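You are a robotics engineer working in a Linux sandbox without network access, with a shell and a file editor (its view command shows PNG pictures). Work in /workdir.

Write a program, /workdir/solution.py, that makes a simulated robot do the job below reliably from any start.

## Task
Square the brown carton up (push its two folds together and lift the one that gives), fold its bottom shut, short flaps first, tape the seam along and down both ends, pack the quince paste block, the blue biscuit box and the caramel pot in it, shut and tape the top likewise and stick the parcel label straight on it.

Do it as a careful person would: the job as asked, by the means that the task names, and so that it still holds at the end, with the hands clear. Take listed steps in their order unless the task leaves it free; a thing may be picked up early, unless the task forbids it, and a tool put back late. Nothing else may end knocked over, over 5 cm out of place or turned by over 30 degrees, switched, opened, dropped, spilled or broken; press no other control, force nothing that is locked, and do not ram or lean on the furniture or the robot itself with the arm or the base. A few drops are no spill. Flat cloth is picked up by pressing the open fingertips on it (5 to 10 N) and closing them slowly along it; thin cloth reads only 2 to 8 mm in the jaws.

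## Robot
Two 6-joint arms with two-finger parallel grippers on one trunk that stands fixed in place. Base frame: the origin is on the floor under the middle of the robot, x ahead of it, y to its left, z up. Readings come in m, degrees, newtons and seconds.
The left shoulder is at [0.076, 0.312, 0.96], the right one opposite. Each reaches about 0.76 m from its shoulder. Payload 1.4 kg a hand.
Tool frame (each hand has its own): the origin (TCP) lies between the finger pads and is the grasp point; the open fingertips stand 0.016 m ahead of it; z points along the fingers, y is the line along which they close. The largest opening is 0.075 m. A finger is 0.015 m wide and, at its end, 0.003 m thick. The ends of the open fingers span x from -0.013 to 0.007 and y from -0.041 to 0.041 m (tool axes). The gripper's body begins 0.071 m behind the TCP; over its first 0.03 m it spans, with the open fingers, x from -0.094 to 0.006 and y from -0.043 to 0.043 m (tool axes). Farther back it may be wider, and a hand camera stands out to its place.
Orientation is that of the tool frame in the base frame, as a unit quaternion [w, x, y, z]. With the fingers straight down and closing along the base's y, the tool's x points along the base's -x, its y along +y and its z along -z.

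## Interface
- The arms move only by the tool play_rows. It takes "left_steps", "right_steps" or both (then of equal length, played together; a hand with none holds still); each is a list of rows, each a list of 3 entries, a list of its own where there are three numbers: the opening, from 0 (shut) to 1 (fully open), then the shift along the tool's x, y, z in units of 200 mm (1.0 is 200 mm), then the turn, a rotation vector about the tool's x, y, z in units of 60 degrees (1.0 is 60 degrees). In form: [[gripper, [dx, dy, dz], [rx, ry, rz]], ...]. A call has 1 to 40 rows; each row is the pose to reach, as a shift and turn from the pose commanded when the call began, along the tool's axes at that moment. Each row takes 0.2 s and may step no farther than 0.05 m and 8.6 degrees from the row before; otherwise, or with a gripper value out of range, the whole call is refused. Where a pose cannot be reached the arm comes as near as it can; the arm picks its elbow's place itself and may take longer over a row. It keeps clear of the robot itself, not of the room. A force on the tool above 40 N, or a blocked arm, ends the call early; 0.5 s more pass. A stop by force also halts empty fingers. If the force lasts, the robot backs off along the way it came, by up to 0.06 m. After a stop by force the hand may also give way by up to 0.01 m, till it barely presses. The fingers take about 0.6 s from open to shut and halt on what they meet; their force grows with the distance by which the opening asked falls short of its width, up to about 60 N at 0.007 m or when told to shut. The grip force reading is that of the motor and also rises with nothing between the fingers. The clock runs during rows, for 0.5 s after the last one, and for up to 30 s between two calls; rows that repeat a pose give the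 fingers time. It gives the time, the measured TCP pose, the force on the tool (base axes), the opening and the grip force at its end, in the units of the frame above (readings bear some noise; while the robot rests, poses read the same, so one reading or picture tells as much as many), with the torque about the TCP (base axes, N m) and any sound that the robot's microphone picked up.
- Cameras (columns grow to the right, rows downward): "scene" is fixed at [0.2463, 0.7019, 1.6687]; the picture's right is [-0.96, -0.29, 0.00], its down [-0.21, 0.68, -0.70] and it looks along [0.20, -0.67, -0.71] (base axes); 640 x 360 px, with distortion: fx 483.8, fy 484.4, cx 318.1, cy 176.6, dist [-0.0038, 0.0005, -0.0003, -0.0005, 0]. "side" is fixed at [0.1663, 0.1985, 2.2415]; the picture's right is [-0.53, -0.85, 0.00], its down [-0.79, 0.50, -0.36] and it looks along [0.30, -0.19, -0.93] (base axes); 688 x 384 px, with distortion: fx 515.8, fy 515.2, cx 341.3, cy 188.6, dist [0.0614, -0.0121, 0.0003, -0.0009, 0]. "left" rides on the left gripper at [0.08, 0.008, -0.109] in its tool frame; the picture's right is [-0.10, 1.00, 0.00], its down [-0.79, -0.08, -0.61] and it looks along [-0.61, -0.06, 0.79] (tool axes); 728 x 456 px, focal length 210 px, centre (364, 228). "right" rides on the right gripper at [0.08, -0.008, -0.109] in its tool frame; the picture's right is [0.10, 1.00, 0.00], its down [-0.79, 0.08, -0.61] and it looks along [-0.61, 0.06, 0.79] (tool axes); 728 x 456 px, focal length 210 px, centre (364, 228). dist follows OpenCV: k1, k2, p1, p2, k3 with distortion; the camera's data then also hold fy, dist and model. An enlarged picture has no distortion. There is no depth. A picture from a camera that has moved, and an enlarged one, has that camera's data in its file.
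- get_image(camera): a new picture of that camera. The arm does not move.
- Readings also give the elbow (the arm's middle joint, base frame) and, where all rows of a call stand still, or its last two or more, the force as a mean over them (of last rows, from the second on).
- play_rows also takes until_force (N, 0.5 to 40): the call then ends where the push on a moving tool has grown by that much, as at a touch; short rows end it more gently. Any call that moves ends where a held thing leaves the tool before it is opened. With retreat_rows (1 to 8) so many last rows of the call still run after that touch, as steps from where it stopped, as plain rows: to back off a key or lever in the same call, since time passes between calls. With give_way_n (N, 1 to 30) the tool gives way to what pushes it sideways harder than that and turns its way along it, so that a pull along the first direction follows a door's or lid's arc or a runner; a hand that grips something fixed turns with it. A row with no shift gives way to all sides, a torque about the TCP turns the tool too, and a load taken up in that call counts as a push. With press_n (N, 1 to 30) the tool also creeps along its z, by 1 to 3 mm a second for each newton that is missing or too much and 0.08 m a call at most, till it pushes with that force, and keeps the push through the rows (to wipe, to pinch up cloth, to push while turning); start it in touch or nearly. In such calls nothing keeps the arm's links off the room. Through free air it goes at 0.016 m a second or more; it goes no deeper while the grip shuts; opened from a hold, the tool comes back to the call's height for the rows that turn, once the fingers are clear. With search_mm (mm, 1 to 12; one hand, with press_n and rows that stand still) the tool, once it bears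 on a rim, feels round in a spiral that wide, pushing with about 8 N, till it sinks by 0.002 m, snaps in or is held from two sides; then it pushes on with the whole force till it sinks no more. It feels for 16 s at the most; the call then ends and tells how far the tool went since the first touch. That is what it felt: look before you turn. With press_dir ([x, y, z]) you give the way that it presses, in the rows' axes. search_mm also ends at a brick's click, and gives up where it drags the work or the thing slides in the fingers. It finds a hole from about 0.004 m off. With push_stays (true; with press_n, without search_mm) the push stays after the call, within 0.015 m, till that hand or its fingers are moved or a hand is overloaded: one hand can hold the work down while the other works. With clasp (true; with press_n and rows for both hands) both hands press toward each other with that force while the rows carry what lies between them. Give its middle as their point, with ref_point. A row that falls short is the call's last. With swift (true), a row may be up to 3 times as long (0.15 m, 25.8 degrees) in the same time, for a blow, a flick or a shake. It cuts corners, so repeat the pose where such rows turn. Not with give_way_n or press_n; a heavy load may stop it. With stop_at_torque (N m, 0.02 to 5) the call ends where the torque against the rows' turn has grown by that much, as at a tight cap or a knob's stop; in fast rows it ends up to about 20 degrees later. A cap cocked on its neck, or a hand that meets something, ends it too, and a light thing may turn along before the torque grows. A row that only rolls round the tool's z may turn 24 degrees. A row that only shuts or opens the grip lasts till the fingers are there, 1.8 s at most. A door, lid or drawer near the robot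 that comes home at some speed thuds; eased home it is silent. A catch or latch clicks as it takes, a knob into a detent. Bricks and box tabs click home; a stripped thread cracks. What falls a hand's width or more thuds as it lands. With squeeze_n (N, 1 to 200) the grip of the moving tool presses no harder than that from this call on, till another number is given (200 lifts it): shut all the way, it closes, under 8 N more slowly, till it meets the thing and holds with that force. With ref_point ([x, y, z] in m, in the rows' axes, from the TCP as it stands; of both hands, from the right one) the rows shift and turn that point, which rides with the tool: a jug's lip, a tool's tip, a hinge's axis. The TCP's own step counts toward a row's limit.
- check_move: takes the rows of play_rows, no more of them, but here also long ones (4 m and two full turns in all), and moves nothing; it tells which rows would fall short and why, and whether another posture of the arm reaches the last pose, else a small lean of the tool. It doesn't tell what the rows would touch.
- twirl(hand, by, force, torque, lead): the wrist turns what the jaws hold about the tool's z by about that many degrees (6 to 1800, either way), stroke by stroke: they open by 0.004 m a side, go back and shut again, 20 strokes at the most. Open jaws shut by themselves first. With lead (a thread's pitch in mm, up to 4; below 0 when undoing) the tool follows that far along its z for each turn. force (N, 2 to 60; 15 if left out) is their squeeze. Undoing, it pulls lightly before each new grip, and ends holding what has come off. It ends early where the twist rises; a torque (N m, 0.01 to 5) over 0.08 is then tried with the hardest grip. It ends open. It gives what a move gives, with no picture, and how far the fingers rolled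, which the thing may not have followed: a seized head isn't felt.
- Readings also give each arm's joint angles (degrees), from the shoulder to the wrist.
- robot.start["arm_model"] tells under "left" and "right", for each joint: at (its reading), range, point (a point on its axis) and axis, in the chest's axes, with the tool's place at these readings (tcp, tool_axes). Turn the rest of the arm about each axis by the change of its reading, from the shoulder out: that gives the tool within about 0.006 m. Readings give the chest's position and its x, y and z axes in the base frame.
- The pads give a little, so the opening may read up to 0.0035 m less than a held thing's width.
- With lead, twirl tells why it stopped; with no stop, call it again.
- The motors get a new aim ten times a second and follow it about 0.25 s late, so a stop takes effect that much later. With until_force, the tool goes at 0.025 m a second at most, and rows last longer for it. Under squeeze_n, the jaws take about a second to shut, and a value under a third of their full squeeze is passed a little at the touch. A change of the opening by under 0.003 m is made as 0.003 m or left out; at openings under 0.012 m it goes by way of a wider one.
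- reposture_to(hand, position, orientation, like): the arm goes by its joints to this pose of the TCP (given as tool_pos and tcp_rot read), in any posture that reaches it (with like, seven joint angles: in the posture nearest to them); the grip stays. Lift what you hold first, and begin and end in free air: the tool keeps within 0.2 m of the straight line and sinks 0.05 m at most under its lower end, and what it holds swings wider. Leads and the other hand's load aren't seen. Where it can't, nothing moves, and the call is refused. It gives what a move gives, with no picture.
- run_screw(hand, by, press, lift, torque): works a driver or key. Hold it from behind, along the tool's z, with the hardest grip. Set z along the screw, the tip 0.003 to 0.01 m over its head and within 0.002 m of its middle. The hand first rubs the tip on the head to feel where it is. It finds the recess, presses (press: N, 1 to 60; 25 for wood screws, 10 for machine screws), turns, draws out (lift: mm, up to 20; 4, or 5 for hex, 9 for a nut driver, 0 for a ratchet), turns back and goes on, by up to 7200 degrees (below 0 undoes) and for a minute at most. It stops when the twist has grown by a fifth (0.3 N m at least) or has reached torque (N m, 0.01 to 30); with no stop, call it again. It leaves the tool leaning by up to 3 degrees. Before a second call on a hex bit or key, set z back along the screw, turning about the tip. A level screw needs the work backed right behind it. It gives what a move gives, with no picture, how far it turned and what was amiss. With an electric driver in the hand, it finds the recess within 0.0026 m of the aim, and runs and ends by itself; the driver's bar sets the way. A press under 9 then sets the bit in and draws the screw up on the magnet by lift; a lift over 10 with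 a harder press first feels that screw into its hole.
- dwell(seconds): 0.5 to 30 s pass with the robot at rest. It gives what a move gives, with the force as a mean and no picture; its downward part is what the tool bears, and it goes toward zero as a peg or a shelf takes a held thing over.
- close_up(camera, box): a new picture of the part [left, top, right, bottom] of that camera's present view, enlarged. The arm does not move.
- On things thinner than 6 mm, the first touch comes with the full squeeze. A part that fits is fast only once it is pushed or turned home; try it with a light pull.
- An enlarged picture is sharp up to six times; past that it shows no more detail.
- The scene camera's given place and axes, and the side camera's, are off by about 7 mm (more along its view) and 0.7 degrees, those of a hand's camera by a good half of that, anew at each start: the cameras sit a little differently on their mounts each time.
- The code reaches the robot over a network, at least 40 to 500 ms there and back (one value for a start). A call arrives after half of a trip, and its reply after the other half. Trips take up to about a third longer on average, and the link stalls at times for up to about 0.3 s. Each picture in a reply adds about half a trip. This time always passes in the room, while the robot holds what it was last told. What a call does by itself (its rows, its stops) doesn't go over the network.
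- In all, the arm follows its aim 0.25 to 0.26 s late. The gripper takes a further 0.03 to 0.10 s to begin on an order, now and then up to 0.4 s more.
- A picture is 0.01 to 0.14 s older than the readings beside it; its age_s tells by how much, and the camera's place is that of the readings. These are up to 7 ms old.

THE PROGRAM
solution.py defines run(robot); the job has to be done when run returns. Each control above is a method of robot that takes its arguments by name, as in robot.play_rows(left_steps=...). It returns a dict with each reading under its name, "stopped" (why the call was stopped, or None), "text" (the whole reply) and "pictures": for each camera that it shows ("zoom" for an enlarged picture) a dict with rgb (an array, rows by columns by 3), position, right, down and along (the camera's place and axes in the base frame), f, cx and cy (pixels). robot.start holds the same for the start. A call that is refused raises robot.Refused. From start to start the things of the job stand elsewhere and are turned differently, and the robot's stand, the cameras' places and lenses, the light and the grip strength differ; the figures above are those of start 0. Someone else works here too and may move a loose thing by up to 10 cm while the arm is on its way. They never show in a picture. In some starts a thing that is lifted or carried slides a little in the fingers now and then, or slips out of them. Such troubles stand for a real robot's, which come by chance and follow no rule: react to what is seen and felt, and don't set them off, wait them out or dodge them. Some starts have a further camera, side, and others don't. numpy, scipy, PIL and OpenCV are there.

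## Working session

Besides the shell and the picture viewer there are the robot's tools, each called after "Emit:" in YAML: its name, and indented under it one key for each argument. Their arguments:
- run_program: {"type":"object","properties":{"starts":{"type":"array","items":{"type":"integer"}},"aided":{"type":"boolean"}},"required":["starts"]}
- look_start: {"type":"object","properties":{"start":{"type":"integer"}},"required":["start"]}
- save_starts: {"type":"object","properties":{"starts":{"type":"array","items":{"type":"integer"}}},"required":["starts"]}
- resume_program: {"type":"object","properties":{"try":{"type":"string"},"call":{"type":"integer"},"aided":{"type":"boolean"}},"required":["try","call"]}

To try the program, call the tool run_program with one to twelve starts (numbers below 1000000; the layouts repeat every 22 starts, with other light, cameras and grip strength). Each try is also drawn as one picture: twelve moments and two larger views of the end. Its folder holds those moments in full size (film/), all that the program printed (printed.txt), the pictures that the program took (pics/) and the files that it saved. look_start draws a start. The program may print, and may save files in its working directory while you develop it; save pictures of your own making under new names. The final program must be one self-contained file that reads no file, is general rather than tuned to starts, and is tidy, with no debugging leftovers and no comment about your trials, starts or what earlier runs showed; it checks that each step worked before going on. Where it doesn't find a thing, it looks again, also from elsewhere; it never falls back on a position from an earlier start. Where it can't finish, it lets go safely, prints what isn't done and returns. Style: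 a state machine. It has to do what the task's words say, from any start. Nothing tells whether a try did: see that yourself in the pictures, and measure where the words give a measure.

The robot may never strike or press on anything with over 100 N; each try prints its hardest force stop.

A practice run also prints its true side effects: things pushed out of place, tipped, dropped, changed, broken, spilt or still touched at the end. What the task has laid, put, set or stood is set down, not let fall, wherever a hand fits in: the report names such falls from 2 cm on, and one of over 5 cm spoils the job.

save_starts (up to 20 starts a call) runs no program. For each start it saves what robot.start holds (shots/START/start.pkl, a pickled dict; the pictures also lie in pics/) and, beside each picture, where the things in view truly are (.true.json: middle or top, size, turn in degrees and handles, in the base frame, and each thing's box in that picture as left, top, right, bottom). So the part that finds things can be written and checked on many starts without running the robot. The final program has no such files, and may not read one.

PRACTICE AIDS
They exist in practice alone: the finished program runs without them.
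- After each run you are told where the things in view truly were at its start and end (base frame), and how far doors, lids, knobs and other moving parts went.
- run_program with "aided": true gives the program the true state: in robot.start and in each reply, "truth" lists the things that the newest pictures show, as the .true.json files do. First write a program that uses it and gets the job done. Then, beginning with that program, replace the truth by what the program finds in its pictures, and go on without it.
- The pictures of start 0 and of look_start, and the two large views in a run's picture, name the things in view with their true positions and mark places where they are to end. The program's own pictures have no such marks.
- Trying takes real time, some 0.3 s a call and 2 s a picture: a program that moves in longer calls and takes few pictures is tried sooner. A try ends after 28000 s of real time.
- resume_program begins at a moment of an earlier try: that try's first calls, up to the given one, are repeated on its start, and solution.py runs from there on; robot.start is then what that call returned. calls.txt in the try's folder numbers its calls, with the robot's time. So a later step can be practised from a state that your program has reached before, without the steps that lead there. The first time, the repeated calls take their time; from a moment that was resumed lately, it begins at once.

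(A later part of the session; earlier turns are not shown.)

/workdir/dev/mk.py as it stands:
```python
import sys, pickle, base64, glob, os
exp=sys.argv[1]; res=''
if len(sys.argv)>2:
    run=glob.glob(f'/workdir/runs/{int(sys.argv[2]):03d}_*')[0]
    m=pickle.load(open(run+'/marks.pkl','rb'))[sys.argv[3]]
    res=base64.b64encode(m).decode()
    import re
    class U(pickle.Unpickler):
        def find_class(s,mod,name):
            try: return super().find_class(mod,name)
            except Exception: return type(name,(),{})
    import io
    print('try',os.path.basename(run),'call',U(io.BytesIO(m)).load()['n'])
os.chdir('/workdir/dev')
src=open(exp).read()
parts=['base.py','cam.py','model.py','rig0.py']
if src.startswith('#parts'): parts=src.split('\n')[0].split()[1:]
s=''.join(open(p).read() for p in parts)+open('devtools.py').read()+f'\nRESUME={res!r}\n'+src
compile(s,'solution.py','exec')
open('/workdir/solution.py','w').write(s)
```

```bash
cd /workdir/src; ls -la; wc -l ?_*.py; cat mk.py; cat x4.py
```

```text
total 132
drwxr-xr-x 2 agent agent  4096 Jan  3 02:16 .
drwxr-xr-x 8 agent agent  4096 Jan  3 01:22 ..
-rw-r--r-- 1 agent agent  7001 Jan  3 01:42 a_geometry.py
-rw-r--r-- 1 agent agent 11026 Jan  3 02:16 b_rig.py
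-rw-r--r-- 1 agent agent  6547 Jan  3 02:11 c_models.py
-rw-r--r-- 1 agent agent  8804 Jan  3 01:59 d_vision.py
-rw-r--r-- 1 agent agent  7647 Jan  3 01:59 devtools.py
-rw-r--r-- 1 agent agent  4526 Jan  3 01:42 e_survey.py
-rw-r--r-- 1 agent agent  4420 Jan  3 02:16 f_scene.py
-rw-r--r-- 1 agent agent  8880 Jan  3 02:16 g_goods.py
-rw-r--r-- 1 agent agent  6587 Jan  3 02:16 h_square.py
-rw-r--r-- 1 agent agent  7128 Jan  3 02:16 i_flaps.py
-rw-r--r-- 1 agent agent  6344 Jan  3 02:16 j_tape.py
-rw-r--r-- 1 agent agent   820 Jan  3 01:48 mk.py
-rw-r--r-- 1 agent agent  3087 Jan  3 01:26 off.py
-rw-r--r-- 1 agent agent   606 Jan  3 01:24 x1.py
-rw-r--r-- 1 agent agent  1357 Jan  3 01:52 x2.py
-rw-r--r-- 1 agent agent   392 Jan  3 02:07 x3.py
-rw-r--r-- 1 agent agent  1842 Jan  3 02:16 x4.py
  223 a_geometry.py
  223 b_rig.py
  151 c_models.py
  164 d_vision.py
   87 e_survey.py
   96 f_scene.py
  184 g_goods.py
  115 h_square.py
  138 i_flaps.py
  115 j_tape.py
 1496 total
import zlib, sys, pickle, base64, glob, os, io
exp=sys.argv[1]; res=''
if len(sys.argv)>2:
    a=sys.argv[2].split(':'); run=glob.glob(f'/workdir/runs/{int(a[0]):03d}_'+('start'+a[1] if len(a)>1 else '*'))[0]
    m=pickle.load(open(run+'/marks.pkl','rb'))[sys.argv[3]]
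    res=base64.b64encode(m).decode()
    class U(pickle.Unpickler):
        def find_class(s,mod,name):
            try: return super().find_class(mod,name)
            except Exception: return type(name,(),{})
    print('try',os.path.basename(run),'call',U(io.BytesIO(zlib.decompress(m))).load()['n'])
os.chdir('/workdir/src')
s=''.join(open(p).read() for p in sorted(glob.glob('?_*.py')))
if exp!='final': s+=open('devtools.py').read()+f'\nRESUME={res!r}\n'+open(exp).read()
compile(s,'solution.py','exec')
open('/workdir/solution.py','w').write(s)
def look_box(scene,tag,*exp):
    scene.home(); box_err(scene,tag,scene.see_box(vec(*exp))); mark(scene,tag)
def shut(scene,k):
    fold_short_flaps(scene); fold_first_long_flap(scene); look_box(scene,'first'+k,*scene.box[:4],52,60,0,60)
    spot=taping_spot(scene); carry_by_flap(scene,spot); look_box(scene,'carried'+k,*spot,*scene.box[3:])
    fold_second_long_flap(scene); look_box(scene,'long'+k,*scene.box[:4],*FOLDED)
def tape(scene,k):
    rig=scene.rig; place=scene.places[GUN]
    gun=Gun(scene); gun.fetch()
    rig.travel(carrying=True,right=gun.order(0.12,0.03,50,aside=-0.15))
    save_views([rig.look('right'),rig.look('left'),rig.zoom(scene.overview,(rig.tool('right')@inv(gun.grip))[:3,3]+0.06*Z,0.16)],'gun1'+k,(gun.grip,rig.tool('right'),dict(rig.robot.th)))
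    holding=hold_seam(scene)
    box_err(scene,'held',scene.see_box(vec(*scene.box[:4],90,90,90,90),['left'])); gun.W=scene.rim()
    rig.move('right',gun.order(0.15,0.03,64),gun.order(0.14,-0.035,80),step=0.02)
    lay_tape(scene,gun,holding); print()
    gun.put_back(place); look_box(scene,'taped'+k,*scene.box[:4],90,90,90,90)
def run(robot):
    scene,rig,_=begin(robot)
    try:
        if not RESUME:
            scene.survey(POSTURES); print('edge %.0f'%(1000*(0.45-scene.support((0.45,-0.1))))); clear_table(scene); scene.home(); things(scene)
            scene.see_tube(scene.tube,(0.03,0.03,10,1e-3))
            drag_flat(scene); scene.home(); tube_err(scene,'dragged',scene.see_tube(opening_spot(scene),(0.03,0.03,10,1e-3))); mark(scene,'dragged')
            square_up(scene); scene.home(); tube_err(scene,'square',scene.see_tube(vec(*scene.tube[:3],90))); mark(scene,'square')
            stand_up(scene); look_box(scene,'stands',*packing_spot(scene),90,*UPRIGHT)
        shut(scene,'B'); tape(scene,'B')
    except Trouble as e: print('TROUBLE',e)
```

```bash
cd /workdir/src; cat a_geometry.py b_rig.py
```

```text
import itertools
import math
import re

import cv2
import numpy as np
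from scipy.optimize import least_squares
from scipy.spatial.transform import Rotation

# ================================================================ geometry
# Lengths are in metres and angles in degrees; a pose is a 4 x 4 matrix.

X, Y, Z = np.eye(3)
HANDS = ("left", "right")


class Trouble(Exception):
    """A step did not have its effect; the state machine looks again and decides."""


def sind(a):
    return math.sin(math.radians(a))


def cosd(a):
    return math.cos(math.radians(a))


def vec(*a):
    return np.array(a, float)


def norm(v):
    return float(np.linalg.norm(v))


def unit(v):
    return np.asarray(v, float) / norm(v)


def cross(a, b):
    return vec(a[1] * b[2] - a[2] * b[1], a[2] * b[0] - a[0] * b[2], a[0] * b[1] - a[1] * b[0])


def spin(v):
    """The rotation matrix of a rotation vector in degrees."""
    return cv2.Rodrigues(np.radians(np.asarray(v, float)))[0]


def rot(axis, degrees):
    return spin(unit(axis) * degrees)


def rotvec(R):
    return np.degrees(Rotation.from_matrix(R).as_rotvec())


def angle_between(A, B):
    return math.degrees(math.acos(min(1.0, max(-1.0, (np.sum(A[:3, :3] * B[:3, :3]) - 1) / 2))))


def pose(p=(0, 0, 0), R=None):
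    T = np.eye(4)
    T[:3, 3] = p
    if R is not None:
        T[:3, :3] = R
    return T


def placed(x, y, z, yaw):
    return pose((x, y, z), rot(Z, yaw))


def inv(T):
    return pose(-T[:3, :3].T @ T[:3, 3], T[:3, :3].T)


def apply(T, p):
    return np.asarray(p, float) @ T[:3, :3].T + T[:3, 3]


def shifted(T, d):
    return pose(T[:3, 3] + d, T[:3, :3])


def turned(T, axis, degrees, about):
    R = rot(axis, degrees)
    return pose(about + R @ (T[:3, 3] - about), R @ T[:3, :3])


def blend(A, B, s):
    return pose(A[:3, 3] + s * (B[:3, 3] - A[:3, 3]), A[:3, :3] @ spin(s * rotvec(A[:3, :3].T @ B[:3, :3])))


def aim(z, x):
    """Tool axes with the fingers along z and the camera's side as near to x as can be."""
    z = unit(z)
    x = unit(x - np.dot(x, z) * z)
    return np.column_stack([x, cross(z, x), z])


def wrap(a, period=360.0):
    return (a + period / 2) % period - period / 2


def heading(v):
    return math.degrees(math.atan2(v[1], v[0]))


def toward(degrees, pitch=0.0):
    """The direction with this heading, pitched down."""
    return vec(cosd(degrees) * cosd(pitch), sind(degrees) * cosd(pitch), -sind(pitch))


# ================================================================ arm kinematics

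LIMITS = np.array([[-148, 173], [-88, 118], [25, 175], [-88, 88], [2, 178], [-118, 118]], float)
UPPER_ARM, FOREARM, WRIST_LINK = 0.264, vec(0.245, 0, 0.06), 0.074
WRIST_IN_TOOL = vec(-0.044, 0, -0.1663)
TOOL_AT_ZERO = np.column_stack([-Z, Y, X])
TIP = vec(0, 0, 0.016)
MOTOR_GIVE = np.degrees(1 / vec(80, 80, 80, 10, 10, 10))   # degrees for a newton metre, seen in the readings
GEAR_GIVE = vec(0.05, 0.05, 0.05, 0.5, 0.5, 0.5)           # the same behind the readings
HAND_MIDDLE, BORNE = vec(-0.03, 0, -0.1), vec(0, 24, 12, 9, 13, 9)


def side_of(hand):
    return 1 if hand == "left" else -1


def arm_base(hand):
    return vec(0.06, 0.3 * side_of(hand), 0.96)


def chain(hand, q):
    """A point on each joint's axis, the axes, and the tool's pose at joint angles q."""
    s = side_of(hand)
    R = spin((0, 0, -s * q[0]))
    across = R[:, 1]
    shoulder = arm_base(hand) + 0.02 * R[:, 0]
    elbow = shoulder + R @ spin((0, q[1], 0)) @ (UPPER_ARM * Z)
    joint = elbow + R @ spin((0, q[1] + q[2] - 90, 0)) @ FOREARM
    R = R @ spin((0, q[1] + q[2] + q[3] - 90, 0))
    wrist, swing = joint + WRIST_LINK * R[:, 0], s * R[:, 2]
    R = R @ spin((0, 0, s * (q[4] - 90))) @ spin((-s * q[5], 0, 0)) @ TOOL_AT_ZERO
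    points = np.array([arm_base(hand), shoulder, elbow, joint, wrist, wrist])
    axes = np.array([-s * Z, across, across, across, swing, -s * R[:, 2]])
    return points, axes, pose(wrist - R @ WRIST_IN_TOOL, R)


def forward(hand, q):
    return chain(hand, q)[2]


def levers(hand, q, point):
    """How a point of the tool moves for a radian of each joint; one row a joint."""
    points, axes, T = chain(hand, q)
    return np.cross(axes, apply(T, point) - points)


def inverse(hand, T):
    """Joint angles for a tool pose; beyond the arm's length the elbow's angle falls below its limit."""
    s = side_of(hand)
    w = apply(T, WRIST_IN_TOOL) - arm_base(hand)
    yaw = heading(w)
    M = spin((0, 0, -yaw)) @ T[:3, :3] @ TOOL_AT_ZERO.T
    pitch = math.atan2(-M[2, 0], M[0, 0])
    swing = math.asin(max(-1.0, min(1.0, M[1, 0])))
    roll = math.atan2(-M[1, 2], M[1, 1])
    r = math.hypot(w[0], w[1]) - 0.02 - WRIST_LINK * math.cos(pitch)
    h = w[2] + WRIST_LINK * math.sin(pitch)
    fore = norm(FOREARM)
    stretch = (r * r + h * h - UPPER_ARM ** 2 - fore ** 2) / (2 * UPPER_ARM * fore)
    bend = math.acos(max(-1.0, min(1.0, stretch)))
    q2 = math.atan2(r, h) - math.atan2(fore * math.sin(bend), UPPER_ARM + fore * math.cos(bend))
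    q3 = bend + math.atan2(FOREARM[2], FOREARM[0])
    q = np.degrees([0, q2, q3, pitch - q2 - q3 + math.pi / 2, s * swing + math.pi / 2, -s * roll])
    q[0], q[3] = -s * yaw, wrap(q[3])
    q[2] -= 100 * max(0.0, stretch - 1)
    return q


def sag(hand, q):
    """How far the arm's weight turns the joints beyond their readings."""
    return -GEAR_GIVE * BORNE * levers(hand, q, HAND_MIDDLE)[:, 2]


def at_point(p, R, point=TIP):
    """The tool pose with these axes that has its given point at p."""
    return pose(np.asarray(p, float) - R @ point, R)


# ================================================================ pictures


class View:
    """A picture with its camera's place; maps between pixels and the base frame."""

    def __init__(self, picture, camera):
        self.camera, self.joints, self.colours = camera, None, None
        self.rgb = np.ascontiguousarray(picture["rgb"])
        axes = np.column_stack([picture["right"], picture["down"], picture["along"]])
        self.T = self.seat = pose(picture["position"], Rotation.from_matrix(axes).as_matrix())
        self.f = vec(picture["f"], picture.get("fy", picture["f"]))
        self.c = vec(picture["cx"], picture["cy"]) - 0.5
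        if picture.get("dist") is not None:
            K = np.array([[self.f[0], 0, self.c[0]], [0, self.f[1], self.c[1]], [0, 0, 1]])
            self.rgb = cv2.undistort(self.rgb, K, np.asarray(picture["dist"], float))

    def project(self, p):
        q = (np.asarray(p, float) - self.T[:3, 3]) @ self.T[:3, :3]
        return q[..., :2] / np.maximum(q[..., 2:], 1e-3) * self.f + self.c

    def bearing(self, uv):
        """Unit rays in the camera's own axes."""
        n = (np.asarray(uv, float) - self.c) / self.f
        n = np.concatenate([n, np.ones(n.shape[:-1] + (1,))], -1)
        return n / np.linalg.norm(n, axis=-1, keepdims=True)

    def on_level(self, uv, z):
        d = self.bearing(uv) @ self.T[:3, :3].T
        return self.T[:3, 3] + d * ((z - self.T[2, 3]) / d[..., 2:])


# ================================================================ moving the arms


class Rig:
    """Both arms, moved by the poses that the hands truly have in the base frame."""

    def __init__(self, robot):
        self.robot, self.now, self.heard = robot, {}, []
        self.note(robot.start)
        self.cameras = list(robot.start["pictures"])
        self.offset = {h: np.zeros(6) for h in HANDS}           # true joint angles less their readings
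        self.shift = {h: np.zeros(3) for h in HANDS}            # true places of the arms' feet less the given ones
        self.mount = {c: np.eye(4) for c in self.cameras}       # corrections of the cameras' places
        self.sent = {h: self.read_pose(h) for h in HANDS}       # the commanded pose, as the robot has it
        self.cmd = dict(self.sent)                              # the same, as a true pose
        self.width = {h: min(0.075, self.opening(h)) for h in HANDS}
        self.load = {h: None for h in HANDS}
        self.astray = set(HANDS)
        self.table_tone = {}

    # ---- readings

    def note(self, reply):
        self.now.update({k: v for k, v in reply.items() if k != "pictures"})
        self.heard += re.findall(r"rip|snap|thud", " ".join(re.findall(r"heard.*", reply["text"])))
        return reply

    def joints(self, hand):
        return np.delete(self.now[hand + "_joint angles"], 2)

    def opening(self, hand):
        return self.now[hand + "_opening"]

    def read_pose(self, hand):
        return pose(self.now[hand + "_tool_pos"], forward(hand, self.joints(hand))[:3, :3])

    def true_pose(self, hand, q):
        return shifted(forward(hand, q + self.offset[hand] + sag(hand, q)), self.shift[hand])

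    def tool(self, hand):
        """Where the hand truly is."""
        q = self.joints(hand)
        strain = np.clip(inverse(hand, self.sent[hand]) - q, -30, 30)
        return self.true_pose(hand, q - strain * GEAR_GIVE / MOTOR_GIVE)

    # ---- from true poses to commands

    def motors(self, hand, T):
        q = inverse(hand, shifted(T, -self.shift[hand]))
        return q - self.offset[hand] - sag(hand, q)

    def room(self, hand, T):
        """Degrees left to the nearest joint limit."""
        q = self.motors(hand, T)
        return float(np.minimum(q - LIMITS[:, 0], LIMITS[:, 1] - q).min())

    def eased(self, hand, T, point=TIP, margin=3.0):
        """The reachable pose that has the point where T has it and is turned least from T."""
        if self.room(hand, T) >= margin:
            return T
        low, high, goal = LIMITS[:, 0] + margin, LIMITS[:, 1] - margin, apply(T, point) - self.shift[hand]
        start = np.clip(self.motors(hand, T), low + 0.1, high - 0.1)
        error = self.offset[hand] + sag(hand, start)

        def misfit(q):
            S = forward(hand, q + error)
            return np.r_[3000 * (apply(S, point) - goal), 40 * (S - T)[:3, :3].ravel()]
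        return self.true_pose(hand, least_squares(misfit, start, bounds=(low, high), xtol=1e-4, ftol=1e-5).x)

    def order(self, hand, T, force=None, point=TIP, margin=3.0):
        """The command that makes the soft arm rest at T, bearing its load, while its point pushes with this force."""
        T = self.eased(hand, T, point, margin)
        loads = [l for l in (self.load[hand], None if force is None else (force, point)) if l is not None]
        if not loads:
            return T
        q = self.motors(hand, T)
        q = q + (MOTOR_GIVE + GEAR_GIVE) * sum(levers(hand, q + self.offset[hand], p) @ f for f, p in loads)
        return self.true_pose(hand, np.clip(q, LIMITS[:, 0] + 1, LIMITS[:, 1] - 1))

    def command(self, hand, T):
        return forward(hand, self.motors(hand, self.eased(hand, T, margin=0.5)))

    # ---- moves

    def play(self, paths, widths=None, carrying=False, **options):
        """Plays a list of poses for each hand, one a row; returns why it was stopped, or None."""
        count = max(len(p) for p in paths.values())
        plan = []
        for i in range(count):
            row = {}
            for h, path in paths.items():
                T = path[min(i, len(path) - 1)]
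                w = (widths or {}).get(h, self.width[h])
                row[h] = (T, self.command(h, T), w if np.isscalar(w) else w[min(i, len(w) - 1)])
            plan.append(row)
        while plan:
            plan = self.within_steps(plan)
            part = plan[:40]
            rows = {h + "_steps": [self.row(h, *row[h][1:]) for row in part] for h in paths}
            reply = self.note(self.robot.play_rows(**rows, **options))
            stop = reply["stopped"]
            short = [h for h in paths if any(k.startswith(h + " hand out of reach") for k in reply)]
            last = re.search(r"(?:stopped in|arm can:) row (\d+)", reply["text"])
            done = min(int(last.group(1)), len(part)) if last else len(part)
            for h in paths:
                self.cmd[h], self.sent[h], self.width[h] = part[done - 1][h]
                if stop or h in short:
                    self.sent[h] = self.read_pose(h)
                    self.cmd[h] = self.true_pose(h, self.joints(h))
                    self.astray.add(h)
            if short:
                return "out of reach"
            if stop and "left the tool" not in reply["text"]:
                return stop
            if stop and carrying:
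                return "slipped"
            plan = plan[done - 1 if stop and last else done:]
        return None

    def within_steps(self, plan):
        """Adds rows where a step would be too long."""
        at, out = {h: (self.cmd[h], self.sent[h]) for h in plan[0]}, []
        for row in plan:
            n = self.steps({h: at[h][1] for h in row}, {h: row[h][1] for h in row}, 0.049, 8.4)
            out += [{h: (blend(at[h][0], T, k / n), blend(at[h][1], S, k / n), w) for h, (T, S, w) in row.items()} for k in range(1, n)]
            out.append(row)
            at = row
        return out

    def row(self, hand, S, width):
        D = inv(self.sent[hand]) @ S
        return [float(np.clip(width / 0.075, 0, 1)), (D[:3, 3] / 0.2).tolist(), (rotvec(D[:3, :3]) / 60).tolist()]

    @staticmethod
    def steps(at, to, step, turn):
        return max(1, math.ceil(max(max(norm(to[h][:3, 3] - at[h][:3, 3]) / step, angle_between(at[h], to[h]) / turn) for h in to)))

    def go(self, *stages, step=0.03, turn=7.0, widths=None, **options):
        """Moves in straight lines through stages, each {hand: pose}, with "width": {hand: w} to work the jaws along."""
        hands = [h for h in HANDS if any(h in stage for stage in stages)]
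        at, width = {h: self.cmd[h] for h in hands}, {h: (widths or {}).get(h, self.width[h]) for h in hands}
        paths, jaws = {h: [] for h in hands}, {h: [] for h in hands}
        for stage in stages:
            to = {h: stage.get(h, at[h]) for h in hands}
            n = self.steps(at, to, step, turn)
            for h in hands:
                w = stage.get("width", {}).get(h, width[h])
                paths[h] += [blend(at[h], to[h], k / n) for k in range(1, n + 1)]
                jaws[h] += list(np.linspace(width[h], w, n + 1)[1:])
                width[h] = w
            at = to
        return self.play(paths, jaws, **options)

    def move(self, hand, *poses, width=None, **options):
        return self.go(*({hand: T} for T in poses), widths=None if width is None else {hand: width}, **options)

    def swing(self, hand, targets, step=0.04, turn=7.5):
        """Rows that go by the joints from the commanded pose through the targets."""
        path, a = [], self.motors(hand, self.cmd[hand])
        for B in targets:
            b, share = self.motors(hand, self.eased(hand, B, margin=0.5)), np.linspace(0, 1, 21)
            fine = [self.true_pose(hand, a + (b - a) * s) for s in share]
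            cost = np.cumsum([0] + [max(norm(P[:3, 3] - Q[:3, 3]) / step, angle_between(P, Q) / turn) for P, Q in zip(fine, fine[1:])])
            marks = np.linspace(0, cost[-1], max(1, math.ceil(cost[-1])) + 1)[1:]
            path += [self.true_pose(hand, a + (b - a) * s) for s in np.interp(marks, cost, share)]
            a = b
        return path

    def travel(self, widths=None, carrying=False, **ways):
        """Moves the named hands through free air, by their joints, to a pose or through a list of them."""
        for h in self.astray & set(ways):
            self.sync(h)
        return self.play({h: self.swing(h, w if isinstance(w, list) else [w]) for h, w in ways.items()}, widths, carrying)

    def sync(self, hand):
        """An absolute move to where the hand is meant to be, after which the commanded pose is known again."""
        q = np.clip(self.motors(hand, self.cmd[hand]), LIMITS[:, 0] + 2, LIMITS[:, 1] - 2)
        S = forward(hand, q)
        x, y, z, w = Rotation.from_matrix(S[:3, :3]).as_quat()
        try:
            self.note(self.robot.reposture_to(hand=hand, position=S[:3, 3].tolist(), orientation=[w, x, y, z], like=np.insert(q, 2, 0).tolist()))
        except self.robot.Refused:
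            return
        self.sent[hand], self.cmd[hand] = S, self.true_pose(hand, q)
        self.astray.discard(hand)

    def settle(self, point=TIP, within=0.002, **goals):
        """Adds to the command what the joints' friction has left undone."""
        for _ in range(3):
            off = {h: apply(T, point) - apply(self.tool(h), point) for h, T in goals.items()}
            stage = {h: shifted(self.cmd[h], d) for h, d in off.items() if within < norm(d) < 0.025}
            if not stage:
                break
            self.go(stage)

    def jaws(self, squeeze=None, rows=2, **widths):
        return self.play({h: [self.cmd[h]] * rows for h in widths}, widths, **({"squeeze_n": squeeze} if squeeze else {}))

    def wait(self, seconds):
        self.note(self.robot.dwell(seconds=seconds))

    # ---- pictures

    def view(self, reply, camera, name):
        view = View(reply["pictures"][name], camera)
        if camera in HANDS:
            view.joints = self.joints(camera)
            view.seat = inv(forward(camera, view.joints)) @ view.T
        view.T = (self.tool(camera) if camera in HANDS else np.eye(4)) @ self.mount[camera] @ view.seat
        view.colours, self.table_tone[camera] = colours_of(view, self.table_tone.get(camera) if name == "zoom" else None)
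        return view

    def look(self, camera):
        return self.view(self.note(self.robot.get_image(camera=camera)), camera, camera)

    def zoom(self, whole, point, radius):
        """An enlarged picture of the part of a view that shows a ball."""
        height, width = whole.colours.shape
        half = min(0.5, radius / norm(point - whole.T[:3, 3]) * whole.f[1] / height) * vec(width, height)
        middle = np.clip(whole.project(point), half, vec(width, height) - half)
        reply = self.robot.close_up(camera=whole.camera, box=[*(middle - half).tolist(), *(middle + half).tolist()])
        return self.view(self.note(reply), whole.camera, "zoom")
```

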